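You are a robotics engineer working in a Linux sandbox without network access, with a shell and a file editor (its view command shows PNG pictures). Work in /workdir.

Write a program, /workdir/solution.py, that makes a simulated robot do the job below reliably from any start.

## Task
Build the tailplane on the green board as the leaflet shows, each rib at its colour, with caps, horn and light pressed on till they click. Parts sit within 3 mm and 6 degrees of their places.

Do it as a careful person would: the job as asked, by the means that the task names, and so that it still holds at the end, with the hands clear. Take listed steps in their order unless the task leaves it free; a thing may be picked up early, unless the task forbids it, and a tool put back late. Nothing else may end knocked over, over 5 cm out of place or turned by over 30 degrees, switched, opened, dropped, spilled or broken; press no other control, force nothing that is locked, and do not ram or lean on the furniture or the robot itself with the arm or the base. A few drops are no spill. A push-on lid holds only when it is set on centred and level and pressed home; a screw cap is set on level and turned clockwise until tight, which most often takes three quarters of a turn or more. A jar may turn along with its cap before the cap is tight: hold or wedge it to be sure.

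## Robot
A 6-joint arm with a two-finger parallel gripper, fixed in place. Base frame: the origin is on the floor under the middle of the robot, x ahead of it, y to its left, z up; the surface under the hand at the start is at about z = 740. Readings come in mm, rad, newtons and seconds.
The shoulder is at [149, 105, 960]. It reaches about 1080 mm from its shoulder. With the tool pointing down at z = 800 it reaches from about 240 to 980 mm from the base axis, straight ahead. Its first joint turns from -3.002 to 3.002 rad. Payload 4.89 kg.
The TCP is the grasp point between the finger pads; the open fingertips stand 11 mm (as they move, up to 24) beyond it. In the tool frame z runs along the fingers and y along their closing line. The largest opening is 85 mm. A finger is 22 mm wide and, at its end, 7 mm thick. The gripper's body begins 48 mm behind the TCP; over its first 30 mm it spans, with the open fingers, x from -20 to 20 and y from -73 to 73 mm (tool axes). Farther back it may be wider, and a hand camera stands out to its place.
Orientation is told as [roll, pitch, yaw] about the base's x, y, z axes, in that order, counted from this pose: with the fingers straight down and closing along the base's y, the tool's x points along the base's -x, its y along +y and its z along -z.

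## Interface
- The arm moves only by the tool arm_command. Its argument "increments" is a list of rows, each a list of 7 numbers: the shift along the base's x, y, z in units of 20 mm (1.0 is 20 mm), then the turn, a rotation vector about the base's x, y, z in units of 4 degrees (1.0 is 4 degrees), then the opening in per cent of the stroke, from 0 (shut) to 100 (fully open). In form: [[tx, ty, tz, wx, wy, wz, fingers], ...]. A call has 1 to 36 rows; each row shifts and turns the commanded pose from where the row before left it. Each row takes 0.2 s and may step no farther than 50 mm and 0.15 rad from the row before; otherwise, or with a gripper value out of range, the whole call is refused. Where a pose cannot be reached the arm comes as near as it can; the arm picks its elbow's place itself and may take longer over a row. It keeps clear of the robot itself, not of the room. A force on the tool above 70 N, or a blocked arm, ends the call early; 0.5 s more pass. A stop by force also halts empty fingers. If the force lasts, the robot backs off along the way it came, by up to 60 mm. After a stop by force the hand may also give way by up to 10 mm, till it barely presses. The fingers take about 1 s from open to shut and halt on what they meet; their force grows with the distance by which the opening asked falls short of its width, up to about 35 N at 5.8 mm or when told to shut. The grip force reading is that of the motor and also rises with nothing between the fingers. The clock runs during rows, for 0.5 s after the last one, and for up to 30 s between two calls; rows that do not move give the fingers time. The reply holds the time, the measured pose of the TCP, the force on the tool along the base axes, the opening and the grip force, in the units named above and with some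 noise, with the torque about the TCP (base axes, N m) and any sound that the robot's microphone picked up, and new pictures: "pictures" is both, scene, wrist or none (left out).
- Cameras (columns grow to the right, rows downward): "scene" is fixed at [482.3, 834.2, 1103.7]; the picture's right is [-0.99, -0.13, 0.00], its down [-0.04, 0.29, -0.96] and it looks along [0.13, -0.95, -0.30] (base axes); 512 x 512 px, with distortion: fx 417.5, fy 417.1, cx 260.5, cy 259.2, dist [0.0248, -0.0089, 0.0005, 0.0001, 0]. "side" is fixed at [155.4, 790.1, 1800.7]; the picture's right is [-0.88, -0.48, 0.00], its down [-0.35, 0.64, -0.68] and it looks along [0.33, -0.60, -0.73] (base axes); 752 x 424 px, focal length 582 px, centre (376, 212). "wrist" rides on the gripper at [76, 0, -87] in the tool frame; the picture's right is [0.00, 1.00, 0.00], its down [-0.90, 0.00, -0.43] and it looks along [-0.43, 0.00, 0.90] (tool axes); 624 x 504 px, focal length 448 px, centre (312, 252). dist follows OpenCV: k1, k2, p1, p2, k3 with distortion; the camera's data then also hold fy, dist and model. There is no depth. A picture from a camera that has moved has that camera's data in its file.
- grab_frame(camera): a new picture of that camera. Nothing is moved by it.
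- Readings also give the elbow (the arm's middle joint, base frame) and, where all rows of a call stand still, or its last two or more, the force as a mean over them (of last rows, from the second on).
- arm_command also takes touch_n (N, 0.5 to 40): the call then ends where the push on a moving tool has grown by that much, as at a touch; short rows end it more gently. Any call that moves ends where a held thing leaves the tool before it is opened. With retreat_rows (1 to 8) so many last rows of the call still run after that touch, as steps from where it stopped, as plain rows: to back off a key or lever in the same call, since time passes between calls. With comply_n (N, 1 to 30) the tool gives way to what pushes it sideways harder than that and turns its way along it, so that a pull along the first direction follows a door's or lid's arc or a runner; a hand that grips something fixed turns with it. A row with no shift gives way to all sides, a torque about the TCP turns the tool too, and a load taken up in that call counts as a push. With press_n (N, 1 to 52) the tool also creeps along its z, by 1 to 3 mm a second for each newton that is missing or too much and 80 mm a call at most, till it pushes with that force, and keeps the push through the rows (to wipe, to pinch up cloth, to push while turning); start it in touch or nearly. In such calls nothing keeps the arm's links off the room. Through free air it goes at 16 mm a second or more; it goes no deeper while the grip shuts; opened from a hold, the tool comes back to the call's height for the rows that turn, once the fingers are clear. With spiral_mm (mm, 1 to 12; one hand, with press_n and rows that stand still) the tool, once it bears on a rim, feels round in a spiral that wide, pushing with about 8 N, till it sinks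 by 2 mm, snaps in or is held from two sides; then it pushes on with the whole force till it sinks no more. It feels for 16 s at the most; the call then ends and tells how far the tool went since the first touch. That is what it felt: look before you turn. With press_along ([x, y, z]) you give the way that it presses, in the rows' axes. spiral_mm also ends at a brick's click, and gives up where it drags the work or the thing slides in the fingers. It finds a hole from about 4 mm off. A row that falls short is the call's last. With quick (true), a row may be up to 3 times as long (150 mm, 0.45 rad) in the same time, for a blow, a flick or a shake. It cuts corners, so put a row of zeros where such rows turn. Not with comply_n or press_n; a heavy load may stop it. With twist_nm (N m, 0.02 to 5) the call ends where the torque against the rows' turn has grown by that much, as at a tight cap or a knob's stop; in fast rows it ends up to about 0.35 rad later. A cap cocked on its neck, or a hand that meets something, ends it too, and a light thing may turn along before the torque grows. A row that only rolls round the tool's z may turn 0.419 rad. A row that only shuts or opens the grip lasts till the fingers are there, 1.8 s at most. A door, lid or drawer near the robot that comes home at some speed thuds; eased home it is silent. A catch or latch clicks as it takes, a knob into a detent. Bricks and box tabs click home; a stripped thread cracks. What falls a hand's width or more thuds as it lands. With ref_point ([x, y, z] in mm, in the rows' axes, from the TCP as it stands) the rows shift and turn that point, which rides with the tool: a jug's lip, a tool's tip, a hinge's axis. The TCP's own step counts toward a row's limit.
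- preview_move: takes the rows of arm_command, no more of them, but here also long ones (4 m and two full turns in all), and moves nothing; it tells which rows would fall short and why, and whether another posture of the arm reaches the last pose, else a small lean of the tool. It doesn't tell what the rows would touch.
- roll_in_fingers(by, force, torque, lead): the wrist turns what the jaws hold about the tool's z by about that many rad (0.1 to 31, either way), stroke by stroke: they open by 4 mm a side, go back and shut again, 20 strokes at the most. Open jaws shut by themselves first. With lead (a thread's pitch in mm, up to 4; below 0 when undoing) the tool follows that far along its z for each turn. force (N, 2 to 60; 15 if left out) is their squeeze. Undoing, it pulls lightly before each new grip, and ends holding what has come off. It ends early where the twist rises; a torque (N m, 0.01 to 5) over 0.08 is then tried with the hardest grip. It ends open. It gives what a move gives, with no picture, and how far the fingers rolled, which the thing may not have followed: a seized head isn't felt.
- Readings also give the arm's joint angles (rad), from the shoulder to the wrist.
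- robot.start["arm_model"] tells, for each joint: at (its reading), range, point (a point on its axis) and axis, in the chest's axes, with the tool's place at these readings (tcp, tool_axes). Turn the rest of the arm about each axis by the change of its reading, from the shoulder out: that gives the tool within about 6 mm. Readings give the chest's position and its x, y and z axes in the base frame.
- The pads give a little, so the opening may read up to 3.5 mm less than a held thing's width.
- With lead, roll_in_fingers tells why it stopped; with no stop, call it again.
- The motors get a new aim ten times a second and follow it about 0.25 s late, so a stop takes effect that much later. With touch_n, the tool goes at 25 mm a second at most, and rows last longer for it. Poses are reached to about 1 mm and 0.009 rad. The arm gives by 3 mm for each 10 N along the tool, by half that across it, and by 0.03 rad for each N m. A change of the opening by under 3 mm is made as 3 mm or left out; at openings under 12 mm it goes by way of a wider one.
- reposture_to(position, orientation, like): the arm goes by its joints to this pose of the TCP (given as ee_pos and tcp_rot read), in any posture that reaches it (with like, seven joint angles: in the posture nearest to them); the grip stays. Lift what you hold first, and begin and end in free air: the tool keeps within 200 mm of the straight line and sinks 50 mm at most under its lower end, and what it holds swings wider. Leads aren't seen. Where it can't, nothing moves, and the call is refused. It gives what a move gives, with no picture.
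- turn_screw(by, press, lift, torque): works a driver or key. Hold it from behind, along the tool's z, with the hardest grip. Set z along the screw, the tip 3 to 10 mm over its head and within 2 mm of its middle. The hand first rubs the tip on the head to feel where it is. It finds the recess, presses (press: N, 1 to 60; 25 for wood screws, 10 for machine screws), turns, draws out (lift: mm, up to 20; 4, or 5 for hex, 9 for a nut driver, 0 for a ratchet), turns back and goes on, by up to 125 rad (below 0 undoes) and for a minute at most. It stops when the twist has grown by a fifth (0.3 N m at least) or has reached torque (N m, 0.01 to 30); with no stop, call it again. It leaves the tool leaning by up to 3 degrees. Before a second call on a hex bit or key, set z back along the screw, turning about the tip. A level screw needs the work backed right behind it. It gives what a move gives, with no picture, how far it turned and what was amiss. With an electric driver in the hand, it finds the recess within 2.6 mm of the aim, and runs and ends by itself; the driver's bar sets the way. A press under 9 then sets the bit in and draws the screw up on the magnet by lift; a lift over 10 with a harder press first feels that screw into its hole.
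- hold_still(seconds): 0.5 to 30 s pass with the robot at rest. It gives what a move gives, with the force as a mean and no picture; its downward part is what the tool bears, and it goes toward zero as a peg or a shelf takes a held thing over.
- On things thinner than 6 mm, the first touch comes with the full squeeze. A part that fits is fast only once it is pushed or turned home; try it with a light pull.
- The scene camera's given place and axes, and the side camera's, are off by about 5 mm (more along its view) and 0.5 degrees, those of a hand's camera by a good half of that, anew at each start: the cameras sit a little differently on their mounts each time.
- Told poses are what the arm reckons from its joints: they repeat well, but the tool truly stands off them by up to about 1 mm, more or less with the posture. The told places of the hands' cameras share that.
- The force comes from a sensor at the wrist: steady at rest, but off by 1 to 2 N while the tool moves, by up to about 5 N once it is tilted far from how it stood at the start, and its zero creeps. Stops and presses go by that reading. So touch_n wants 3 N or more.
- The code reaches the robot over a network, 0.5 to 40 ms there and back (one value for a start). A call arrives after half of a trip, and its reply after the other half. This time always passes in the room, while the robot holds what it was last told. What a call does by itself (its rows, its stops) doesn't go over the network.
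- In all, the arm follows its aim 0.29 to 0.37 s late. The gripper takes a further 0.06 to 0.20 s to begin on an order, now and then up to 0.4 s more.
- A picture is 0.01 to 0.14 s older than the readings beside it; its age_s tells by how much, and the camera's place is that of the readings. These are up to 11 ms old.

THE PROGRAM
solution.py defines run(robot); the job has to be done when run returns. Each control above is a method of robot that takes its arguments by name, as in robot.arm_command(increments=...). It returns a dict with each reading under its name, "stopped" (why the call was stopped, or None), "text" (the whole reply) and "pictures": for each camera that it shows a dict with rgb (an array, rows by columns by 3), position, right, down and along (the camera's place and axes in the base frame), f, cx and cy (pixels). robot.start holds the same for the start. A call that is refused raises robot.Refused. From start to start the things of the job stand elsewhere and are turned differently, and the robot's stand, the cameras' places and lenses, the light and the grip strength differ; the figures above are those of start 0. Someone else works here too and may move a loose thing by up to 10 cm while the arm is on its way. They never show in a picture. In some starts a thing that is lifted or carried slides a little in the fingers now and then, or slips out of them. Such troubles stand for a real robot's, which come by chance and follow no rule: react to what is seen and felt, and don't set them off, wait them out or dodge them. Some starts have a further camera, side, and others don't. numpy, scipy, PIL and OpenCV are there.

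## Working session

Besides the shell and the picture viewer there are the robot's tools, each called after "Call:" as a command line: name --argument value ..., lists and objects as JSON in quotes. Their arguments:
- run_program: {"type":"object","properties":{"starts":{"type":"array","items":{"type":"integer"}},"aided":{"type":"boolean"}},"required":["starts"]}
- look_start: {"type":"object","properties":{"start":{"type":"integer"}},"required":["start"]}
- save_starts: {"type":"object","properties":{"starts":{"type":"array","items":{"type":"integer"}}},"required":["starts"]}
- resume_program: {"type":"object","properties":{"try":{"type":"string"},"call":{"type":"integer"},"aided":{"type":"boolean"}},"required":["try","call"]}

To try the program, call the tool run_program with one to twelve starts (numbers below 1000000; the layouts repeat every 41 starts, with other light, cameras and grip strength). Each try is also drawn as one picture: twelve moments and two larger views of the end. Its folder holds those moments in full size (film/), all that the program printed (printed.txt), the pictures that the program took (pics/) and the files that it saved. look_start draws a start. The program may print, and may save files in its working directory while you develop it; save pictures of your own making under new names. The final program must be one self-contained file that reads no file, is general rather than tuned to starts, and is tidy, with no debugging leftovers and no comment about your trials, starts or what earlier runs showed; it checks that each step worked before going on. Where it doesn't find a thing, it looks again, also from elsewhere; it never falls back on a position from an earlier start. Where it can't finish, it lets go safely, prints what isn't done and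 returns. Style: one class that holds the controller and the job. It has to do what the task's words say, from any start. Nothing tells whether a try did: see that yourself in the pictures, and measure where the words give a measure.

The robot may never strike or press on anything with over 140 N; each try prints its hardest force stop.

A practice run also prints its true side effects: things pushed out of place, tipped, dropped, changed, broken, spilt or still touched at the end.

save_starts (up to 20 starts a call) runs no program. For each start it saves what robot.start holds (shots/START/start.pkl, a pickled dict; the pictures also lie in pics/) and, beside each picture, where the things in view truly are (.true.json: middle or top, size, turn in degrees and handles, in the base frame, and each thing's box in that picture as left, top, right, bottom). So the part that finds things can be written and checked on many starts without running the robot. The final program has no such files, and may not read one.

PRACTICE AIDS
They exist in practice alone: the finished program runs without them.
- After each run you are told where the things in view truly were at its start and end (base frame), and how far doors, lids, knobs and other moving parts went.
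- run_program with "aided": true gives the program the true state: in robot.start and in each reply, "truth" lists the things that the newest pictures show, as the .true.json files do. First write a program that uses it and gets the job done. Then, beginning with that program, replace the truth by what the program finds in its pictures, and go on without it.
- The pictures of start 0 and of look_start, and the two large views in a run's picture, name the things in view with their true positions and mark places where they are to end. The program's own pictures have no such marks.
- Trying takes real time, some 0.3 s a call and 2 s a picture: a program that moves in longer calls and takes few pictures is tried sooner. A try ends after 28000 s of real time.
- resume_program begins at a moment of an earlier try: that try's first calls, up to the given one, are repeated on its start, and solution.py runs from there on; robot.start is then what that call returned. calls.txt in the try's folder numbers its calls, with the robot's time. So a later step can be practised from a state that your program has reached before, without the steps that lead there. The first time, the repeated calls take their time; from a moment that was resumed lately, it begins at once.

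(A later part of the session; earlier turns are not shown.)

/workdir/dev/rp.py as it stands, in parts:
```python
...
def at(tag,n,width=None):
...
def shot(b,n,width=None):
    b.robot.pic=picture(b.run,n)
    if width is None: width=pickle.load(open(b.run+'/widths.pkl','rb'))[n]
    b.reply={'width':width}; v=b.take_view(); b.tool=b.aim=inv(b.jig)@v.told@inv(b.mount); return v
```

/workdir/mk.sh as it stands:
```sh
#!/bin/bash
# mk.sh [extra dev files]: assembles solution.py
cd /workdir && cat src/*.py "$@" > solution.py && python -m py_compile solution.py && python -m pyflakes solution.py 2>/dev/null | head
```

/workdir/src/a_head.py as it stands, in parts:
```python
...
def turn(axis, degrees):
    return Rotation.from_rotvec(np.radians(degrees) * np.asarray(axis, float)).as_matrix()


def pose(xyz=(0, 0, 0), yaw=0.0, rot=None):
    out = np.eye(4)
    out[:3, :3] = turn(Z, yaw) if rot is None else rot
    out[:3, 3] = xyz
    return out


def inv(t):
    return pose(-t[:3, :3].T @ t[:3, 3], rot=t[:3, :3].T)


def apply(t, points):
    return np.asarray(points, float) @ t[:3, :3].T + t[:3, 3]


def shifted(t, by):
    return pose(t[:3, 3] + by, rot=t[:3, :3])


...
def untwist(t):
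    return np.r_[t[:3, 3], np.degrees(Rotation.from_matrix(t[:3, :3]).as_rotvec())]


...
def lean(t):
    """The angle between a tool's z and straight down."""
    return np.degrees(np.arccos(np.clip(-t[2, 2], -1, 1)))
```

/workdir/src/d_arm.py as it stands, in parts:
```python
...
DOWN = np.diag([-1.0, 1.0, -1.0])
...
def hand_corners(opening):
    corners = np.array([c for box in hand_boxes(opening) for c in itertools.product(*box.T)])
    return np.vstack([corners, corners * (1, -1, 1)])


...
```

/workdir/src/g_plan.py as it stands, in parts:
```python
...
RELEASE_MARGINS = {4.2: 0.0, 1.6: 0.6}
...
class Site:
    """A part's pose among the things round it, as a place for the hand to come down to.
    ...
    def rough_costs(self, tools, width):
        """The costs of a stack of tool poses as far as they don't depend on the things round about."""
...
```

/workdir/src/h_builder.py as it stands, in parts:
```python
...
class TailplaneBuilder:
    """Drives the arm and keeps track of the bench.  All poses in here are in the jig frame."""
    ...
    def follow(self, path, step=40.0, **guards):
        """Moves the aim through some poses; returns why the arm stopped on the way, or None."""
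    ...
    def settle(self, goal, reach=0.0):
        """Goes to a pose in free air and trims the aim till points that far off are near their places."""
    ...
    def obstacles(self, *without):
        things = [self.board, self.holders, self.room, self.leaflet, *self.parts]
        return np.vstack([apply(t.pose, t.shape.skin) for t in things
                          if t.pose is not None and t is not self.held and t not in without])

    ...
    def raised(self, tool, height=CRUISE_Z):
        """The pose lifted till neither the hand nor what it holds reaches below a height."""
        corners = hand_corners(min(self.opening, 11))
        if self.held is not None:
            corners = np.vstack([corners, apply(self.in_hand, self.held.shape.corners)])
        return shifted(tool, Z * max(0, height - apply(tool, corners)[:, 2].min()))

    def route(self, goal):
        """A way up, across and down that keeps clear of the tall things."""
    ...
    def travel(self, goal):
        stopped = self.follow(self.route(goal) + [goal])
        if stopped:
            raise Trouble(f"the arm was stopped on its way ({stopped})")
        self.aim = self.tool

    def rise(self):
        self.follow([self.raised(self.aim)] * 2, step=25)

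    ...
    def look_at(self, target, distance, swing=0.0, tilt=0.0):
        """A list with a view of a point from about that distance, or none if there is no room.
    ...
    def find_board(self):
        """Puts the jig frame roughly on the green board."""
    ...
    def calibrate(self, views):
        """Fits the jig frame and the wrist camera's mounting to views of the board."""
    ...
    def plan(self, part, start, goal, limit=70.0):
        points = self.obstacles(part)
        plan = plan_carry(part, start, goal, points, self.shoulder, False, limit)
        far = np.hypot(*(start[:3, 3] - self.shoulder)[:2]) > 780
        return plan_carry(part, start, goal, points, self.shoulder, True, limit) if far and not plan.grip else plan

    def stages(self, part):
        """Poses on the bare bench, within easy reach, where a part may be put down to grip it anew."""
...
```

```bash
cd /workdir; sed -n 290,560p src/h_builder.py; cat dev/dbg.py dev/rp.py dev/t9.py dev/t12.py dev/t8.py dev/tp.py dev/lib.py
```

```text
                best = score, match
        self.in_hand = pads @ twist(best[1].x) @ local
        return best[1]

    def offset_seen(self, thing, view):
        """How far a thing seems to lie off its pose in a view with the held part."""
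        scenes = self.scenes([view], thing)
        scenes[0][1].draw(self.held.shape, inv(view.camera) @ self.tool @ self.in_hand, HAND)
        seen = sight(thing.shape, thing.pose, scenes, 0, 0, sigma=(1, 1, 0.2, 0.05, 0.05, 0.3))
        return seen.pose @ inv(thing.pose) if seen.support > 0.4 else np.eye(4)

    def inspect(self, part, scenes):
        """Measures a part that should be in its seat, and takes it for loose if it is not."""
        round_part = len(part.turns) > 2
        seat = min((part.target @ pose(yaw=yaw) for yaw in part.turns), key=lambda s: part.shape.distance(s, part.pose))
        seen = sight(part.shape, seat, scenes, 1.5, 0 if round_part else 1, (1, 1, 0.4, 0.7, 0.3, 1.5))
        others = [sight(part.shape, shifted(seat, Z * up), scenes, 3, 0, (3, 3, 4, 3, 3, 3), tilt=not round_part)
                  for up in (3, 9)]
        other = max(others, key=lambda s: s.merit)
        seen = other if other.merit > seen.merit + 0.06 else seen
        part.pose = seen.pose
        part.placed = part.shape.distance(seat, seen.pose) < 2.8 and seen.merit > 0.25
        if seen.merit <= 0.25:
            part.lose(seat)
        return seen

    def check(self, parts):
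        """Looks whether some parts are in their seats."""
        views = [view for x, swing in ((-70, 75), (0, 0), (70, -75))
                 for view in self.look_at(np.array([x, -10, 20]), 290, swing, 5)]
        for part in parts:
            if part.placed:
                self.inspect(part, self.scenes(views, part))

    # ------------------------------------------------------------ planning

    def plan(self, part, start, goal, limit=70.0):
        points = self.obstacles(part)
        plan = plan_carry(part, start, goal, points, self.shoulder, False, limit)
        far = np.hypot(*(start[:3, 3] - self.shoulder)[:2]) > 780
        return plan_carry(part, start, goal, points, self.shoulder, True, limit) if far and not plan.grip else plan

    def stages(self, part):
        """Poses on the bare bench, within easy reach, where a part may be put down to grip it anew."""
        cell, low = 4.0, np.array([BENCH_X[0], BENCH_Y[0]])
        bare = np.ones((int(np.ptp(BENCH_X) / cell), int(np.ptp(BENCH_Y) / cell)), np.uint8)
        bare[[0, -1]] = bare[:, [0, -1]] = 0
        last = np.array(bare.shape) - 1
        bare[tuple(np.clip((self.obstacles(part)[:, :2] - low) // cell, 0, last).astype(int).T)] = 0
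        room = cv2.distanceTransform(bare, cv2.DIST_L2, 5) * cell
        spots = np.argwhere(bare[::3, ::3]) * 3
        awkward = 0.1 * np.abs(np.hypot(*(low + spots * cell - self.shoulder[:2]).T) - 620)
        for rest, yaw in itertools.product(part.rests, (0, 90, 180, 270)):
            rest = pose(yaw=yaw) @ rest
            outline = np.unique(apply(rest, part.shape.points)[:, :2] // (2 * cell), axis=0).astype(int) * 2
            least = room[tuple(np.clip(spots[:, None] + outline, 0, last).T)].min(0)
            best = np.argmax(np.minimum(least, 70) - awkward * (least > 20) - 100 * (least <= 20))
            if least[best] > 12:
                yield shifted(rest, np.r_[low + spots[best] * cell, 0])

    def next_carry(self, part):
        """The plan that takes a part to its seat, or to where it can be gripped better."""
        best = self.plan(part, part.pose, part.target)
        total = best.cost
        for stage in self.stages(part) if total > 42 else ():
            first = self.plan(part, part.pose, stage, min(total - 5, 70))
            if first.grip:
                cost = first.cost + min(self.plan(part, first.goal, part.target).cost, 100)
                if cost < total - 5:
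                    best, total = first, cost
        if best.grip is None:
            raise Trouble(f"there is no way to grip the {part.name}")
        return best

    # ------------------------------------------------------------ handling

    def take(self, part):
        """Looks closely at a part, grips it and lifts it; returns the plan that it follows."""
        for _ in range(3):
            plan, before = self.next_carry(part), part.pose
            grasp = part.pose @ plan.grasp
            self.opening = plan.opening
            above = self.raised(shifted(grasp, 50 * Z))
            behind = self.raised(grasp @ pose(-Z * min((above - grasp)[2, 3] / -grasp[2, 2], 150)))
            self.travel(behind if self.is_free(behind, self.obstacles()) else above)
            self.confirm(part, self.take_view())
            if part.shape.distance(before, part.pose) < 3:
                break
        grasp = part.pose @ plan.grasp
        self.follow([shifted(grasp, Z * (self.aim - grasp)[2, 3]), shifted(grasp, 40 * Z)])
        self.settle(shifted(grasp, 40 * Z))
        if self.follow([grasp, grasp], step=5, touch_n=7):
            part.lose(part.pose)
            raise Trouble(f"the fingers met something beside the {part.name}")
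        error = untwist(inv(self.tool) @ grasp)
        self.set_opening(0.0)
        if not max(plan.grip.width - 4.5, 1.5) < self.reply["width"] < plan.grip.width + 2.5:
            self.set_opening(plan.opening)
            part.lose(part.pose)
            raise Trouble(f"the fingers missed the {part.name}")
        self.held, self.in_hand = part, twist(error * (1, 0, 1, 0, 1, 0)) @ inv(plan.hold)
        self.follow([shifted(self.aim, 14 * Z)], step=7)
        return plan

    def lower(self, goal, drop):
        """Lowers the held part till it is drop above its goal; returns by how much it falls short.

        Where a chamfer pushes the part aside, the hand gives way.
        """
        tool = goal @ inv(self.in_hand)
        above = shifted(tool, Z * (self.held.entry + 5))
        self.follow([shifted(above, Z * (self.aim - above)[2, 3]), above])
        self.settle(above, np.linalg.norm(apply(self.in_hand, self.held.shape.corners), axis=1).max())
        idle, depth, pushed = self.force, tool[2, 3] + drop, False
        for attempt in range(14):
            push = self.force - idle
            if attempt == 0 or (pushed and np.linalg.norm(push) < 2.5):
                self.follow([shifted(self.aim, Z * (depth - (0 if drop else 1.5) - self.aim[2, 3]))] * 2,
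                            step=3.5, touch_n=9)
                pushed = False
            else:
                aside = np.clip(push[:2] / 5, -1.2, 1.2) * (np.abs(push[:2]) > 1.5)
                if push[2] > 14 and not aside.any():
                    break
                self.follow([shifted(self.aim, np.r_[aside, -2.0 * (push[2] < 14)])] * 2)
                pushed = True
            if self.tool[2, 3] - depth < 1.3:
                break
        return self.tool[2, 3] - depth

    def push(self, forces):
        """Pushes straight down with growing forces till something clicks."""
        for force in forces:
            if not self.clicked:
                self.follow([self.aim] * 7, press_n=force, press_along=[0, 0, -1])
                self.aim = shifted(self.tool, -Z * force / 2.6)
        self.follow([shifted(self.tool, Z)])
        self.aim = self.tool

    def let_go(self, opening, place):
        self.held.pose, self.held = place, None
        self.set_opening(opening)
        self.rise()

    def put(self, plan):
        """Carries the held part to the goal of its plan, sets it in and lets go."""
        part = self.held
        seating = plan.goal[2, 3] > BENCH_Z and np.linalg.norm((plan.goal - part.target)[:3, 3]) < 1
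        self.clicked = False
        for attempt in range(3):
            hover = shifted(plan.goal, Y * 14 * (part.shape.length > 250))
            self.travel(self.raised(hover @ inv(self.in_hand)))
            view = self.take_view()
            self.gauge(view)
            goal = self.offset_seen(part.carrier or self.board, view) @ plan.goal if seating else plan.goal
            site = Site(part.shape, goal, self.obstacles(), self.shoulder, RELEASE_MARGINS,
                        part.drop + 2 * bool(part.drop) if seating else 2)
            tool = goal @ inv(self.in_hand)
            (cost,), (opening,), (drop,) = site.stances(tool[None], self.reply["width"] + 0.2)
            if cost == np.inf or not site.admits(tool):
                raise Trouble(f"the {part.name} sits badly in the fingers")
            short = self.lower(goal, drop)
            if short < (3.5 if part.carrier else 1.8) + 2 * attempt or not seating:
                break
        else:
            raise Trouble(f"the {part.name} does not go in")
        if seating and part.carrier and not drop:
            self.push([22])
        self.let_go(opening, plan.goal)
        if seating and part.carrier and not self.clicked:
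            self.tamp(part, (25, 38, 51))
        part.placed = seating and (self.clicked or not part.carrier)

    def tamp(self, part, forces):
        """Presses a part down with the shut fingers."""
        crown = apply(part.pose, part.crown)
        tools = np.array([pose(crown + Z * fingertip(0), rot=turn(Z, yaw) @ DOWN) for yaw in range(0, 360, 30)])
        site = Site(part.shape, part.pose, self.obstacles(part), self.shoulder, RELEASE_MARGINS)
        tool = tools[np.argmin(site.rough_costs(tools, 0.0) - np.minimum(site.others.spare(tools, 0.0)[:, 2], 6))]
        self.opening = 0.0
        self.travel(shifted(tool, 25 * Z))
        self.settle(shifted(tool, 14 * Z))
        self.follow([shifted(tool, -4 * Z)] * 2, step=3, touch_n=5)
        self.push(forces)
        self.rise()

    def set_aside(self):
        """Puts the held part down on the bare bench."""
        part = self.held
        self.rise()
        stages = np.array([stage @ pose(yaw=yaw) for stage in self.stages(part) for yaw in part.turns])
        site = Site(part.shape, stages[0], self.obstacles(), self.shoulder, RELEASE_MARGINS, 30)
        stage = stages[np.argmin(site.rough_costs(stages @ inv(self.in_hand), self.reply["width"]))]
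        tool = stage @ inv(self.in_hand)
        self.travel(self.raised(tool, 20))
        self.follow([shifted(tool, -2 * Z)] * 2, step=4, touch_n=5)
        self.let_go(min(self.reply["width"] + 12, FULL_OPENING), None)
        part.lose(stage)

    # ------------------------------------------------------------ the job

    def prepare(self):
        """Finds the board, the leaflet's stand and the parts."""
        views = self.find_board()
        for x, distance, swing, tilt in ((0, 330, 0, -25), (-60, 260, 75, 0), (60, 260, -75, 0), (0, 250, 0, 15)):
            views += self.look_at(x * X, distance, swing, tilt)
        self.calibrate(views)
        views += self.survey()
        self.leaflet.pose = spot_leaflet(self.leaflet.shape, self.scenes(views)).pose
        for part in self.parts:
            self.locate(part, views)

    def mount_part(self, part):
        """Brings a part to its seat, in as many carries as it takes."""
        for _ in range(5):
            try:
                if part.pose is None:
                    self.find_again(part)
                self.put(self.take(part))
            except Trouble as trouble:
                print(f"Trouble: {trouble}.")
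                if self.held is not None:
                    self.set_aside()
                self.rise()
            if part.placed:
                return

    def build(self):
        self.prepare()
        for step in sorted({part.step for part in self.parts}):
            due = [part for part in self.parts if part.step <= step]
            for _ in range(3):
                for part in due:
                    if not part.placed:
                        self.mount_part(part)
                self.check(due)
                if all(part.placed for part in due):
                    break
            else:
                raise Trouble(f"step {step} of the leaflet could not be finished")

    def run(self):
        try:
            self.build()
        except Trouble as trouble:
            print(f"Stopped: {trouble}.")
        self.follow([self.raised(self.aim, 200)])
        missing = [part.name for part in self.parts if not part.placed]
        print(f"Not in place: {', '.join(missing)}." if missing else "The tailplane is built.")


def run(robot):
    TailplaneBuilder(robot).run()


# ======================= development logging =======================
import time as _time, pickle as _pickle, traceback as _tb
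np.set_printoptions(precision=1,suppress=True,linewidth=220)
_log=open('log.txt','w'); _n=[0]; _tiles=[]; _last=[None]; _fits=[]
def LOG(*a): print(*a,file=_log,flush=True)
class _Robot:
    def __init__(s,r): s.r=r; s.start=r.start; s.Refused=r.Refused
    def __getattr__(s,k):
        f=getattr(s.r,k)
        def g(**kw):
            out=f(**kw); _n[0]+=1; _widths[_n[0]]=out.get('width')
            extra=[l for l in out['text'].split('\n') if not l.startswith(('time','ee_pos','tcp_rot','force','mean force','ft_torque','width','grasp_force','joint','elbow','chest','wrist','stopped in row')) and l.strip()]
            if out['stopped'] or (extra and k!='grab_frame') or 'press_n' in kw or (_inlower[0] and ('touch_n' in kw or _inlower[0]>1)):
                if _inlower[0]: _inlower[0]=2
                b=_B[0]; R=b.jig[:3,:3].T; t=apply(inv(b.jig),out['ee_pos'])
                LOG('      #%d'%_n[0],{q:v for q,v in kw.items() if q not in('increments','press_along')},'tcp',t,'F',R@out['force'],'T',np.round(100*R@out['ft_torque']),'w',out['width'],(out['stopped'] or '').replace('the force on the tool changed by as much as was asked','touch').replace('; the commanded pose now lies on the row\'s line, as far along as the tool got','')[:150],' | '.join(extra)[:260])
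            return out
        return g
_inlower=[0]; _B=[None]; _widths={}
_align=align
def align(*a,**k):
    _last[0]=m=_align(*a,**k); _fits.append(m); del _fits[:-8]; return m
def _tile(label,m=None):
    m=m or _last[0]
    for o in m.outlines[:1]:
        im=np.clip(255*(o.view.rgb[...,::-1]/255.)**0.77,0,255).astype(np.uint8)
        a=np.maximum(o.pixels.min(0)-30,0).astype(int); b=(o.pixels.max(0)+30).astype(int); im=im[a[1]:b[1],a[0]:b[0]]
        z=min(3,420/max(im.shape[:2])); im=cv2.resize(im,None,fx=z,fy=z,interpolation=cv2.INTER_CUBIC)
        for p in o.pixels: cv2.circle(im,tuple(np.round(((p-a+0.5)*z-0.5)*16).astype(int).tolist()),10,(255,0,255),-1,cv2.LINE_AA,4)
        im=np.pad(im,((16,0),(0,max(0,150-im.shape[1])),(0,0))); cv2.putText(im,'%d %s'%(_n[0],label),(1,12),0,0.42,(255,255,255),1,cv2.LINE_AA)
        import os; os.makedirs('fits',exist_ok=True); cv2.imwrite('fits/%03d_%s.jpg'%(_n[0],label.replace(' ','_')),im,[1,92])
def _wrap(name,after,before=None):
    f=getattr(TailplaneBuilder,name,None)
    if f is None: return
    def g(self,*a,**k):
        ctx=before(self,*a,**k) if before else None; t0=_time.process_time()
        try: r=f(self,*a,**k)
        except Trouble as e:
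            LOG('   !! #%d %s: %s'%(_n[0],name,e))
            if name in('confirm','gauge') and _last[0]: _tile('FAIL '+name); LOG('      support %.2f colour %.2f'%(_last[0].support,colour_share(_last[0].outlines)))
            raise
        after(self,r,ctx,_time.process_time()-t0,*a,**k); return r
    setattr(TailplaneBuilder,name,g)
def _state(b):
    _pickle.dump(dict(jig=b.jig,gains=b.gains,mount=b.mount,err=b.mount_error,leaflet=b.leaflet.pose,parts=[(p.pose,p.placed) for p in b.parts]),open('state%03d.pkl'%_n[0],'wb'))
def _q(): return 'sup %.2f col %.2f'%(_last[0].support,colour_share(_last[0].outlines))
def _plan(b,p,c,t,part,*a):
    LOG('   plan cost %.1f w %.0f open %.0f tip'%(p.cost,p.grip.width,p.opening),apply(p.hold,Z*fingertip(p.grip.width)),'lean %.0f %.0f'%(lean(part.pose@p.grasp),lean(p.goal@p.hold)),'skew' if not np.allclose(p.hold,p.grasp) else '','goal',untwist(p.goal),'%.1fs'%t)
_wrap('next_carry',_plan)
_wrap('calibrate',lambda b,r,c,t,v:LOG('calibrated',untwist(b.jig),untwist(b.mount_error),'%.2f'%r.support))
_wrap('locate',lambda b,r,c,t,p,*a,**k:LOG('   #%d locate %-17s sup %.2f col %.2f'%(_n[0],p.name,r.support,r.colour),None if r.pose is None else untwist(r.pose),'%.0fs'%t))
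_wrap('confirm',lambda b,r,c,t,p,*a:(LOG('   #%d confirm'%_n[0],_q(),difference(c,p.pose)),_tile('confirm '+p.name)),lambda b,p,*a:p.pose)
_wrap('gauge',lambda b,r,c,t,*a:(LOG('   #%d gauge'%_n[0],'sup %.2f col %.2f'%(r.support,colour_share(r.outlines)),r.x,'+-',r.spread,'w',b.reply['width'],'%.1fs'%t),_tile('gauge '+b.held.name,r)))
_wrap('offset_seen',lambda b,r,c,t,th,v:(LOG('   offset',th.name,_q(),difference(th.pose,r@th.pose)),th is b.board or _tile('offset '+th.name)))
def _insp(b,r,c,t,p,*a):
    s=min((p.seat@pose(yaw=y) for y in p.turns),key=lambda s:p.shape.distance(s,r.pose))
    if not p.placed or p.step==max(q.step for q in b.parts if q.placed or q is p) or r.merit<0.4:
        LOG('   #%d inspect %-16s sup %.2f col %.2f'%(_n[0],p.name,r.support,r.colour),difference(s,r.pose),'' if p.placed else '!! NOT PLACED')
_wrap('inspect',_insp)
_wrap('check',lambda b,r,c,t,*a:(LOG('   check %.0fs'%t),_state(b)))
_wrap('find_again',lambda *a:None,lambda b,p:(LOG('   find_again',p.name,p.last_at),_state(b)))
_wrap('follow',lambda *a,**k:None); _wrap('put',lambda *a,**k:None); _wrap('set_aside',lambda *a,**k:LOG('   set aside'))
_wrap('lower',lambda b,r,c,t,g,d,*a:(LOG('   lower drop %.0f short'%d,np.round(r,1),'off',difference(g,b.tool@b.in_hand)),_inlower.__setitem__(0,0)),lambda *a:_inlower.__setitem__(0,1))
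_wrap('take',lambda b,r,c,t,p:LOG('   #%d took w %.1f'%(_n[0],b.reply['width'])),lambda b,p:(LOG('== %s (after #%d, t=%.0f)'%(p.name,_n[0],b.reply['time'])),_state(b)))
for _k in('push','tamp','feel_in'): _wrap(_k,lambda b,r,c,t,*a,_k=_k,**k:LOG('   #%d %s'%(_n[0],_k),a[-1],'clicked',b.clicked))
_run=run
def run(robot):
    _pickle.dump(robot.start,open('start.pkl','wb')); r=_Robot(robot); _init=TailplaneBuilder.__init__
    def init(self,*a): _B[0]=self; _init(self,*a)
    TailplaneBuilder.__init__=init
    try: _run(r)
    except Exception: LOG(_tb.format_exc()); raise
    finally: LOG('end #%d cpu %.0f'%(_n[0],_time.process_time())); _state(_B[0]); _pickle.dump(_widths,open('widths.pkl','wb'))
"""replay helper: a builder at call n of a run"""
from lib import *
import json,re,os
class Fake:
    def __init__(s,start): s.start=start
    def grab_frame(s,camera): return {'pictures':{'wrist':s.pic}}
def picture(run,n):
    calls=[int(l.split()[0]) for l in open(run+'/calls.txt') if 'grab_frame' in l]
    n=sorted(int(os.path.basename(f)[:3]) for f in glob.glob(run+'/pics/*_wrist.png'))[1:][calls.index(n)]
    j=json.load(open(f'{run}/pics/{n:03d}_wrist.json')); j=j.get('camera',j) if isinstance(j.get('camera'),dict) else j
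    j['rgb']=cv2.imread(f'{run}/pics/{n:03d}_wrist.png')[...,::-1].copy(); return j
def at(tag,n,width=None):
    run=glob.glob(f'/workdir/runs/{tag}*')[0]; s=int(run.split('start')[-1])
    f=f'{run}/start.pkl' if os.path.exists(f'{run}/start.pkl') else f'/workdir/shots/{s}/start.pkl'
    b=TailplaneBuilder(Fake(pickle.load(open(f,'rb')))); b.run=run
    st=pickle.load(open([f for f in sorted(glob.glob(run+'/state*.pkl')) if int(f[-7:-4])<=n][-1],'rb'))
    b.jig,b.gains,b.mount,b.mount_error,b.leaflet.pose=st['jig'],st['gains'],st['mount'],st['err'],st['leaflet']; b.room.pose=np.eye(4)
    for p,(q,ok) in zip(b.parts,st['parts']): p.pose,p.placed=q,ok
    b.P={p.name:p for p in b.parts}
    return b
def shot(b,n,width=None):
    b.robot.pic=picture(b.run,n)
    if width is None: width=pickle.load(open(b.run+'/widths.pkl','rb'))[n]
    b.reply={'width':width}; v=b.take_view(); b.tool=b.aim=inv(b.jig)@v.told@inv(b.mount); return v
from t8 import *
import sys
def show(b,p,pl,t0):
    if pl.grip is None: print('%-17s NO PLAN %.1fs'%(p.name,time.time()-t0),untwist(p.pose)); return
    st=Site(p.shape,pl.goal,b.obstacles(p),b.shoulder,RELEASE_MARGINS,p.drop).stances((pl.goal@pl.hold)[None],pl.grip.width)
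    tip=apply(pl.hold,Z*fingertip(pl.grip.width))
    print('%-17s cost %.1f w %.0f open %.0f tip'%(p.name,pl.cost,pl.grip.width,pl.opening),tip,'cam',pl.hold[:3,0].round(1),'lean %.0f %.0f'%(lean(p.pose@pl.grasp),lean(pl.goal@pl.hold)),'roll %.0f %.0f'%(Posture(p.pose@pl.grasp,b.shoulder).roll,Posture(pl.goal@pl.hold,b.shoulder).roll),'rel %.0f drop %.1f c %.1f  %.1fs'%(st[1][0],st[2][0],st[0][0],time.time()-t0))
def detected(s):
    import os
    f=f'/workdir/dev/det{s}.pkl'; d=load(f'/workdir/runs/008_start{s}/views.pkl'); b=builder(s,d)
    if not os.path.exists(f):
        vs=d['views']; b.leaflet.pose=spot_leaflet(b.leaflet.shape,b.scenes(vs)).pose
        for p in b.parts: b.locate(p,vs)
        pickle.dump([t.pose for t in [b.leaflet]+b.parts],open(f,'wb'))
    for t,q in zip([b.leaflet]+b.parts,pickle.load(open(f,'rb'))): t.pose=q
    return b
if __name__=='__main__':
  for s in map(int,sys.argv[1:]):
    b=detected(s); print('==',s)
    for p in b.parts:
        t0=time.time(); pl=plan_carry(p,p.pose,p.seat,b.obstacles(p),b.shoulder)
        if pl.grip is None: pl=plan_carry(p,p.pose,p.seat,b.obstacles(p),b.shoulder,True)
        show(b,p,pl,t0)
        if p.name=='horn':
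            t0=time.time(); show(b,p,plan_carry(p,p.pose,p.homes[0],b.obstacles(p),b.shoulder),t0)
        p.pose=p.seat
from t9 import *
for s in (0,1,8):
    b=detected(s)
    for p in b.parts:
        if p.name in('horn','root block'):
            t0=time.time()
            try:
                pl=b.next_carry(p); show(b,p,pl,t0); print('   goal',untwist(pl.goal))
                if np.linalg.norm((pl.goal-p.seat)[:3,3])>5:
                    p.pose=pl.goal; t0=time.time(); show(b,p,b.next_carry(p),t0)
            except Trouble as e: print(e,time.time()-t0)
        p.pose=p.seat
from tp import *
import sys
class Fake:
    def __init__(s,k): s.start=pickle.load(open(f'/workdir/shots/{k}/start.pkl','rb'))
def builder(s,d=None):
    b=TailplaneBuilder(Fake(s)); f=frame(s); b.move_jig(inv(b.jig)@(d['jig'] if d else pose((f[0],f[1],752),f[2]))); b.room.pose=np.eye(4); return b
if __name__=='__main__':
  for s in (0,1,8):
    d=load(f'/workdir/runs/008_start{s}/views.pkl'); vs=d['views']; b=builder(s,d); tp=truth_poses(s,b.parts,d['jig'])
    t0=time.time(); L=spot_leaflet(b.leaflet.shape,b.scenes(vs)); b.leaflet.pose=L.pose; print('leaflet',untwist(L.pose),L.support,time.time()-t0)
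    for p in b.parts:
        t0=time.time(); r=b.locate(p,vs)
        e='' if p.name not in tp or r.pose is None else min((untwist(inv(tp[q]@pose(yaw=a))@r.pose) for a in p.turns for q in tp if q.split()[-1]==p.name.split()[-1]),key=lambda e:e@e).round(1)
        print('%-17s sup %.2f col %.2f %.1fs'%(p.name,r.support,r.colour,time.time()-t0),e if len(e) else untwist(r.pose).round(1))
from lib import *
from truth import things,frame
def truth_poses(s,parts,J=None):
    f=frame(s); J=pose((f[0],f[1],752),f[2]) if J is None else J
    T=things(s); out={}
    for p in parts:
        key=p.name.replace('root bracket','hinge bracket').replace('tip bracket','hinge bracket').replace('front ','').replace('rear ','')
        c=[t for t in T if t['name']==key]
        if not c: continue
        t=c[min(len(c)-1,int(p.name in('tip bracket','rear stringer')))]
        yaw=t['yaw']+(90 if any(k in key for k in('rib','block','bracket')) else 0)
        R=pose((0,0,0),yaw); m=apply(R,p.shape.middle)
        z=744 if t['foot_top_z'][0]>742 else 740
        out[p.name]=inv(J)@pose((t['centre'][0]-m[0],t['centre'][1]-m[1],z),yaw)
    return out
if __name__=='__main__':
    parts=make_parts(); B=board_shape(); H=holders_shape(); stats={}
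    for s in (0,1,8):
        d=load(f'/workdir/runs/008_start{s}/views.pkl'); tp=truth_poses(s,parts,d['jig']); st={}
        lv=np.median(np.vstack([bench_colours(v) for v in d['views'][:1]])); print('level',lv,[int(np.median(bench_colours(v))) for v in d['views'] if len(bench_colours(v))>500])
        for v in d['views']:
            c=Canvas(v).draw(B,inv(v.camera),0).draw(H,inv(v.camera),0)
            for p in parts:
                if p.name in tp: c.draw(p.shape,inv(v.camera)@tp[p.name],1)
            for i,m in enumerate(MATERIALS):
                k=cv2.erode(np.uint8((c.material==i)&(c.owner>=(0 if m=='board' else 1))&~v.hand),np.ones((3,3)))>0
                if k.any(): st.setdefault(m,[]).append(v.tones[k]-(np.log(lv+12),0,0))
        for m,a in st.items():
            a=np.vstack(a); pc=lambda x:np.percentile(x,[5,25,50,75,95])
            print(s,'%-7s'%m,pc(a[:,0]),pc(np.degrees(np.arctan2(a[:,2],a[:,1]))%360).round(),pc(np.hypot(a[:,1],a[:,2])))
import glob,pickle,time
exec(''.join(open(f).read() for f in sorted(glob.glob('/workdir/src/*.py'))))
def overlay(view,items,zoom=2,crop=True,gain=1.3,pad=25):
    im=np.clip(255*(view.rgb[...,::-1]/255.)**(1/gain),0,255).astype(np.uint8)
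    im=cv2.resize(im,None,fx=zoom,fy=zoom,interpolation=cv2.INTER_CUBIC); allp=[]
    for o in items:
        for p,d in zip(o.pixels,o.distinct):
            q=(p+0.5)*zoom-0.5; allp.append(q)
            cv2.circle(im,tuple(np.round(q*16).astype(int).tolist()),12,(255,0,255) if d else (255,128,0),-1,cv2.LINE_AA,4)
    if crop and allp:
        a=np.maximum(np.min(allp,0)-pad,0).astype(int); b=(np.max(allp,0)+pad).astype(int); im=im[a[1]:b[1],a[0]:b[0]]
    return im[::-1,::-1].copy()
def sheet(ims,width=1800,name='/tmp/m.png'):
    rows=[[]]
    for i in ims:
        if rows[-1] and sum(j.shape[1]+3 for j in rows[-1])+i.shape[1]>width: rows.append([])
        rows[-1].append(i)
    R=[]
    for r in rows:
        h=max(i.shape[0] for i in r); R.append(np.hstack([np.pad(i,((0,h-i.shape[0]+3),(0,3),(0,0))) for i in r]))
    w=max(r.shape[1] for r in R)
    cv2.imwrite(name,np.vstack([np.pad(r,((0,0),(0,w-r.shape[1]),(0,0))) for r in R]))
np.set_printoptions(precision=2,suppress=True,linewidth=150)
def load(path):
    d=pickle.load(open(path,'rb')); vs=[]
    for q in d['views']:
        v=View.__new__(View); v.__dict__.update(q); v.balance(d['gains']); vs.append(v)
    d['views']=vs; return d
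def small(v,f=0.6):
    im=v.rgb[...,::-1].copy(); im[v.hand]//=2
    return cv2.resize(im,None,fx=f,fy=f,interpolation=cv2.INTER_AREA)[::-1,::-1]
```

Call:
run_program --starts '[0,2]'

```text
start 0: the program ran to its end; ended at 337 s after 172 calls; force stops 0; side effects: tp root is still touched; picture: runs/012_start0/film.png
truly, at the start (base frame, mm): main spar middle [495.0, -100.0, 758.0], turned -90.0 degrees; hinge spar middle [539.0, -100.0, 758.0], turned -90.0 degrees; red rib middle [576.0, 254.0, 761.0], turned -90.0 degrees; yellow rib middle [574.0, 143.0, 761.0], turned -90.0 degrees; green rib middle [571.0, 328.0, 761.0], turned -90.0 degrees; blue rib middle [569.0, 217.0, 761.0], turned -90.0 degrees; black rib middle [566.0, 291.0, 761.0], turned -90.0 degrees; white rib middle [564.0, 180.0, 761.0], turned -90.0 degrees; root block middle [845.0, 229.0, 757.0], turned 80.0 degrees; tip block middle [789.0, 313.0, 760.0], turned -81.0 degrees; hinge bracket middle [703.0, 205.0, 754.0], turned -73.0 degrees; hinge bracket middle [820.0, 139.0, 754.0], turned -97.0 degrees; elevator middle [667.0, -510.0, 746.0], turned 1.0 degrees; stringer middle [707.0, -336.0, 745.0], turned 10.0 degrees; stringer middle [702.0, -396.0, 745.0], turned -2.0 degrees; leading edge rod middle [690.0, -431.0, 750.0], turned 0.0 degrees
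truly, at the end (base frame, mm): main spar middle [740.0, -100.0, 766.0], turned -90.0 degrees; hinge spar middle [670.0, -100.0, 766.0], turned -90.0 degrees; red rib middle [732.0, 27.0, 775.0], turned -90.0 degrees; yellow rib middle [729.0, -23.0, 775.0], turned -90.0 degrees; green rib middle [727.0, -74.0, 775.0], turned -90.0 degrees; blue rib middle [725.0, -125.0, 775.0], turned -90.0 degrees; black rib middle [722.0, -176.0, 775.0], turned -90.0 degrees; white rib middle [719.0, -227.0, 775.0], turned -90.0 degrees; root block middle [733.0, 52.0, 970.0], turned -90.0 degrees; tip block middle [789.0, 313.0, 760.0], turned -81.0 degrees; hinge bracket middle [703.0, 205.0, 754.0], turned -73.0 degrees; hinge bracket middle [820.0, 139.0, 754.0], turned -97.0 degrees; elevator middle [667.0, -510.0, 746.0], turned 1.0 degrees; stringer middle [707.0, -336.0, 745.0], turned 10.0 degrees; stringer middle [702.0, -396.0, 745.0], turned -2.0 degrees; leading edge rod middle [690.0, -431.0, 750.0], turned 0.0 degrees
Trouble: the root block sits badly in the fingers.
Stopped: there is no free way.
Not in place: root block, tip block, root bracket, tip bracket, elevator, root cap, tip cap, front stringer, rear stringer, leading edge rod, light, horn.

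start 2: the program ran to its end; ended at 359 s after 183 calls; force stops 0; side effects: tp root is still touched; picture: runs/012_start2/film.png
truly, at the start (base frame, mm): main spar middle [545.0, -100.0, 758.0], turned -90.0 degrees; hinge spar middle [589.0, -100.0, 758.0], turned -90.0 degrees; red rib middle [626.0, 254.0, 761.0], turned -90.0 degrees; yellow rib middle [624.0, 143.0, 761.0], turned -90.0 degrees; green rib middle [621.0, 328.0, 761.0], turned -90.0 degrees; blue rib middle [619.0, 217.0, 761.0], turned -90.0 degrees; black rib middle [616.0, 291.0, 761.0], turned -90.0 degrees; white rib middle [614.0, 180.0, 761.0], turned -90.0 degrees; root block middle [874.0, 210.0, 757.0], turned -76.0 degrees; tip block middle [863.0, 317.0, 760.0], turned -84.0 degrees; hinge bracket middle [753.0, 203.0, 754.0], turned 177.0 degrees; hinge bracket middle [823.0, 125.0, 754.0], turned -100.0 degrees; elevator middle [784.0, -520.0, 746.0], turned 1.0 degrees; stringer middle [753.0, -352.0, 745.0], turned -168.0 degrees; stringer middle [773.0, -619.0, 745.0], turned -167.0 degrees; leading edge rod middle [746.0, -432.0, 750.0], turned 0.0 degrees
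truly, at the end (base frame, mm): main spar middle [790.0, -100.0, 766.0], turned -90.0 degrees; hinge spar middle [720.0, -100.0, 766.0], turned -90.0 degrees; red rib middle [781.0, 28.0, 775.0], turned -90.0 degrees; yellow rib middle [779.0, -23.0, 775.0], turned -90.0 degrees; green rib middle [776.0, -74.0, 775.0], turned -90.0 degrees; blue rib middle [774.0, -125.0, 775.0], turned -90.0 degrees; black rib middle [772.0, -177.0, 775.0], turned -90.0 degrees; white rib middle [770.0, -227.0, 775.0], turned -90.0 degrees; root block middle [783.0, 52.0, 969.0], turned -90.0 degrees; tip block middle [863.0, 317.0, 760.0], turned -84.0 degrees; hinge bracket middle [753.0, 203.0, 754.0], turned 177.0 degrees; hinge bracket middle [823.0, 125.0, 754.0], turned -100.0 degrees; elevator middle [784.0, -520.0, 746.0], turned 1.0 degrees; stringer middle [753.0, -352.0, 745.0], turned -168.0 degrees; stringer middle [773.0, -619.0, 745.0], turned -167.0 degrees; leading edge rod middle [746.0, -432.0, 750.0], turned 0.0 degrees
Trouble: the root block sits badly in the fingers.
Stopped: there is no free way.
Not in place: root block, tip block, root bracket, tip bracket, elevator, root cap, tip cap, front stringer, rear stringer, leading edge rod, light, horn.
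```

```bash
cd /workdir; tail -n 22 runs/012_start0/log.txt | cut -c1-220; tail -n 14 runs/012_start2/log.txt | cut -c1-220
```

```text
   #142 confirm sup 0.65 col 1.00 [-0.1  0.4  0.1  0.  -0.  -0.1]
   #147 took w 6.1
   #149 gauge sup 0.78 col 0.66 [-0.   0.3 -0.3 -0.   0.  -0. ] +- [0.1 0.1 0.3 0.4 0.2 0.1] w 6.1 0.2s
   offset board sup 0.77 col 1.00 [-0.1 -0.   0.1  0.   0.  -0. ]
      #152 {'touch_n': 9} tcp [127.5   8.3  49.8] F [-0.9 -0.4  4.3] T [-10.  -6.  -1.] w 6.1  
   lower drop 0 short -0.0 off [-0.4  0.2  0.  -0.1  0.1 -0.2]
   #160 inspect red rib          sup 0.86 col 0.91 [ 0.4  0.2  0.4 -0.1  0.1  0.1] 
   #160 inspect yellow rib       sup 0.74 col 1.00 [-0.2  0.4  0.3 -0.   0.3  0.1] 
   #160 inspect green rib        sup 0.71 col 1.00 [-0.1  0.1  0.1  0.   0.1 -0. ] 
   #160 inspect blue rib         sup 0.66 col 1.00 [-0.   0.6  0.1  0.   0.2 -0.1] 
   #160 inspect black rib        sup 0.55 col 1.00 [-0.5  0.4  0.   0.   0.8  0.2] 
   #160 inspect white rib        sup 0.70 col 0.31 [-0.3  0.2 -0.   0.   0.2  0.3] 
   check 3s
== root block (after #160, t=304)
   plan cost 10.5 w 20 open 34 tip [20.   0.  23.5] lean 0 0  goal [-151.    0.    6.    0.    0.   90.] 0.6s
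   #163 confirm sup 0.51 col 1.00 [ 1.2  0.4  0.1 -0.   0.   0.2]
   #168 took w 20.2
   #170 gauge sup 0.91 col 1.00 [-0.6  0.3 -0.8  0.1 -0.6 -0. ] +- [0.1 0.1 0.4 0.6 0.2 0.1] w 20.2 0.2s
   offset board sup 0.76 col 1.00 [ 0.5  0.1  0.2  0.  -0.  -0. ]
   !! #170 put: the root block sits badly in the fingers
   !! #171 set_aside: there is no free way
end #172 cpu 55
   #171 inspect green rib        sup 0.69 col 1.00 [ 0.1 -0.1 -0.   0.1  0.1 -0.2] 
   #171 inspect blue rib         sup 0.66 col 1.00 [-0.5  0.2 -0.1  0.1  0.2  0. ] 
   #171 inspect black rib        sup 0.55 col 1.00 [-0.2  0.6  0.1  0.1  0.8 -0. ] 
   #171 inspect white rib        sup 0.67 col 0.41 [-0.7  0.7  0.1  0.1  0.2  0.2] 
   check 3s
== root block (after #171, t=335)
   plan cost 9.0 w 20 open 34 tip [20.   0.  23.5] lean 0 0  goal [-151.    0.    6.    0.    0.   90.] 0.6s
   #173 confirm sup 0.49 col 1.00 [ 0.5 -0.1  0.1  0.   0.  -0.1]
   #179 took w 20.0
   #181 gauge sup 0.86 col 1.00 [-0.2  0.9 -0.  -0.1  0.1 -0.2] +- [0.1 0.1 0.3 0.5 0.3 0.1] w 20.0 0.3s
   offset board sup 0.71 col 1.00 [-0.1  0.3  0.   0.  -0.   0.1]
   !! #181 put: the root block sits badly in the fingers
   !! #182 set_aside: there is no free way
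end #183 cpu 52
```

```bash
cd /workdir; cat > dev/e7.py <<'EOF'

def run(robot):
    b=TailplaneBuilder(robot); views=b.find_board()
    for x, distance, swing, tilt in ((0, 330, 0, -25), (-60, 260, 75, 0), (60, 260, -75, 0), (0, 250, 0, 15)):
        views += b.look_at(x * X, distance, swing, tilt)
    b.calibrate(views)
    b.opening=0.0
    for L in (0,40,48,56,64,-52,-58,-64,-72):
        # positive: camera on the low side
        s=1 if L>=0 else -1
        rot=turn(Y,L)@turn(Z,180)@DOWN
        tool=pose((-60*s,88,0),rot=rot)
        low=apply(tool,hand_corners(0))[:,2].min()
        tool=shifted(tool,Z*(-low))
        try: b.travel(shifted(tool,Z*14))
        except Trouble as e: print(L,e); continue
        b.settle(shifted(tool,Z*10))
        st=b.follow([shifted(tool,-Z*45)]*2,step=2,touch_n=4)
        c=apply(b.tool,hand_corners(0))[:56,2].reshape(7,8).min(1)
        print(L,bool(st),'box heights',c.round(1),'lean %.1f'%lean(b.tool),'F',b.force.round(1),b.reply['ft_torque'])
        b.rise()
EOF
./mk.sh dev/e7.py
```

```text
(no output)
```

Call:
run_program --starts '[0]'

```text
start 0: the program ran to its end; ended at 104 s after 50 calls; force stops 0; side effects: none; picture: runs/013_start0/film.png
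truly, at the start (base frame, mm): main spar middle [495.0, -100.0, 758.0], turned -90.0 degrees; hinge spar middle [539.0, -100.0, 758.0], turned -90.0 degrees; red rib middle [576.0, 254.0, 761.0], turned -90.0 degrees; yellow rib middle [574.0, 143.0, 761.0], turned -90.0 degrees; green rib middle [571.0, 328.0, 761.0], turned -90.0 degrees; blue rib middle [569.0, 217.0, 761.0], turned -90.0 degrees; black rib middle [566.0, 291.0, 761.0], turned -90.0 degrees; white rib middle [564.0, 180.0, 761.0], turned -90.0 degrees; root block middle [845.0, 229.0, 757.0], turned 80.0 degrees; tip block middle [789.0, 313.0, 760.0], turned -81.0 degrees; hinge bracket middle [703.0, 205.0, 754.0], turned -73.0 degrees; hinge bracket middle [820.0, 139.0, 754.0], turned -97.0 degrees; elevator middle [667.0, -510.0, 746.0], turned 1.0 degrees; stringer middle [707.0, -336.0, 745.0], turned 10.0 degrees; stringer middle [702.0, -396.0, 745.0], turned -2.0 degrees; leading edge rod middle [690.0, -431.0, 750.0], turned 0.0 degrees
truly, at the end (base frame, mm): main spar middle [495.0, -100.0, 758.0], turned -90.0 degrees; hinge spar middle [539.0, -100.0, 758.0], turned -90.0 degrees; red rib middle [576.0, 254.0, 761.0], turned -90.0 degrees; yellow rib middle [574.0, 143.0, 761.0], turned -90.0 degrees; green rib middle [571.0, 328.0, 761.0], turned -90.0 degrees; blue rib middle [569.0, 217.0, 761.0], turned -90.0 degrees; black rib middle [566.0, 291.0, 761.0], turned -90.0 degrees; white rib middle [564.0, 180.0, 761.0], turned -90.0 degrees; root block middle [845.0, 229.0, 757.0], turned 80.0 degrees; tip block middle [789.0, 313.0, 760.0], turned -81.0 degrees; hinge bracket middle [703.0, 205.0, 754.0], turned -73.0 degrees; hinge bracket middle [820.0, 139.0, 754.0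], turned -97.0 degrees; elevator middle [667.0, -510.0, 746.0], turned 1.0 degrees; stringer middle [707.0, -336.0, 745.0], turned 10.0 degrees; stringer middle [702.0, -396.0, 745.0], turned -2.0 degrees; leading edge rod middle [690.0, -431.0, 750.0], turned 0.0 degrees
0 True box heights [ -0.8   4.2  35.1  54.1 109.1  97.1  87.1] lean 0.2 F [-0.9 -0.8  0.5] [-0.14, -0.11, 0.0]
40 True box heights [-0.5  5.3 21.7 34.7 64.2 15.4 94.6] lean 39.7 F [-0.7  0.   0.2] [-0.08, 0.02, 0.02]
48 True box heights [-0.3  5.3 17.5 28.4 50.4 -3.6 90.6] lean 47.9 F [-0.9  0.3 -0.7] [0.05, 0.01, 0.01]
56 True box heights [  1.    6.3  14.3  23.   37.6 -20.3  86.2] lean 55.6 F [-0.6 -0.5 -1. ] [0.03, -0.02, -0.03]
64 True box heights [ 19.8  24.7  28.1  34.2  40.6 -20.4  97.2] lean 63.8 F [-0.6 -1.1 -0.7] [0.03, -0.03, -0.11]
-52 True box heights [-0.6  4.8 14.9 24.7 42.8 93.7 11.9] lean 51.9 F [ 0.2 -0.4  2.5] [0.28, -0.02, 0.08]
-58 True box heights [-0.4  4.8 11.2 19.  30.7 87.5  0.4] lean 58.5 F [1.  0.1 2.7] [0.28, 0.02, 0.04]
-64 True box heights [ -0.6   4.3   7.4  13.4  19.4  80.8 -10. ] lean 64.2 F [ 0.6 -0.4  2.6] [0.32, 0.02, 0.07]
-72 True box heights [24.9 29.2 27.5 30.7 28.5 95.4  1.1] lean 72.2 F [ 0.9 -0.9  2.4] [0.39, 0.0, 0.15]
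```

```bash
cd /workdir/dev; cat > t13.py <<'EOF'
from rp import *
b=at('012_start0',170); v=shot(b,170); p=b.P['root block']
pl=b.plan(p,p.pose,p.seat); b.held=p; b.in_hand=inv(pl.hold); b.opening=0
st=np.array([s@pose(yaw=y) for s in b.stages(p) for y in p.turns])
site=Site(p.shape,st[0],b.obstacles(),b.shoulder,RELEASE_MARGINS,30)
rc=site.rough_costs(st@inv(b.in_hand),20.)
print(b.shoulder)
for s,c in zip(st,rc):
    t=s@inv(b.in_hand)
    try: b.route(b.raised(t,20)); r='ok'
    except Trouble as e: r=e
    print(untwist(s),c,r)
EOF
python t13.py
```

```text
Traceback (most recent call last):
  File "/workdir/dev/t13.py", line 2, in <module>
    b=at('012_start0',170); v=shot(b,170); p=b.P['root block']
                              ~~~~^^^^^^^
  File "/workdir/dev/rp.py", line 24, in shot
    b.reply={'width':width}; v=b.take_view(); b.tool=b.aim=inv(b.jig)@v.told@inv(b.mount); return v
                               ~~~~~~~~~~~^^
  File "<string>", line 1382, in take_view
TypeError: unsupported operand type(s) for *: 'int' and 'NoneType'
```

```bash
cd /workdir/dev; sed -i "s/if width is None: width=pickle.load(open(b.run+'\/widths.pkl','rb'))\[n\]/if width is None: width=[w for k,w in pickle.load(open(b.run+'\/widths.pkl','rb')).items() if k<=n and w is not None][-1]/" rp.py; python t13.py
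```

```text
[-101.03 -645.04  208.13]
[322. 230. -12.   0.   0.   0.] inf there is no free way
[-326.  230.  -12.    0.    0.   90.] inf ok
[382. 230. -12.   0.   0. 180.] inf there is no free way
[-326.  278.  -12.   -0.   -0.  -90.] inf there is no free way
[322. 254.  -2.  90.   0.   0.] inf ok
[-338.    242.     -2.     69.28   69.28   69.28] inf there is no free way
[382.   206.    -2.     0.   127.28 127.28] inf there is no free way
[-314.    278.     -2.     69.28  -69.28  -69.28] inf there is no free way
[322. 206.  -2. -90.  -0.  -0.] inf there is no free way
[-302.    242.     -2.    -69.28  -69.28   69.28] inf there is no free way
[ 382.    242.     -2.     -0.   -127.28  127.28] inf ok
[-338.    290.     -2.    -69.28   69.28  -69.28] inf there is no free way
[322. 230.  22. 180.   0.   0.] inf there is no free way
[-326.    230.     22.    127.28  127.28    0.  ] inf there is no free way
[382. 230.  22.   0. 180.   0.] inf there is no free way
[-326.    278.     22.    127.28 -127.28   -0.  ] inf there is no free way
```

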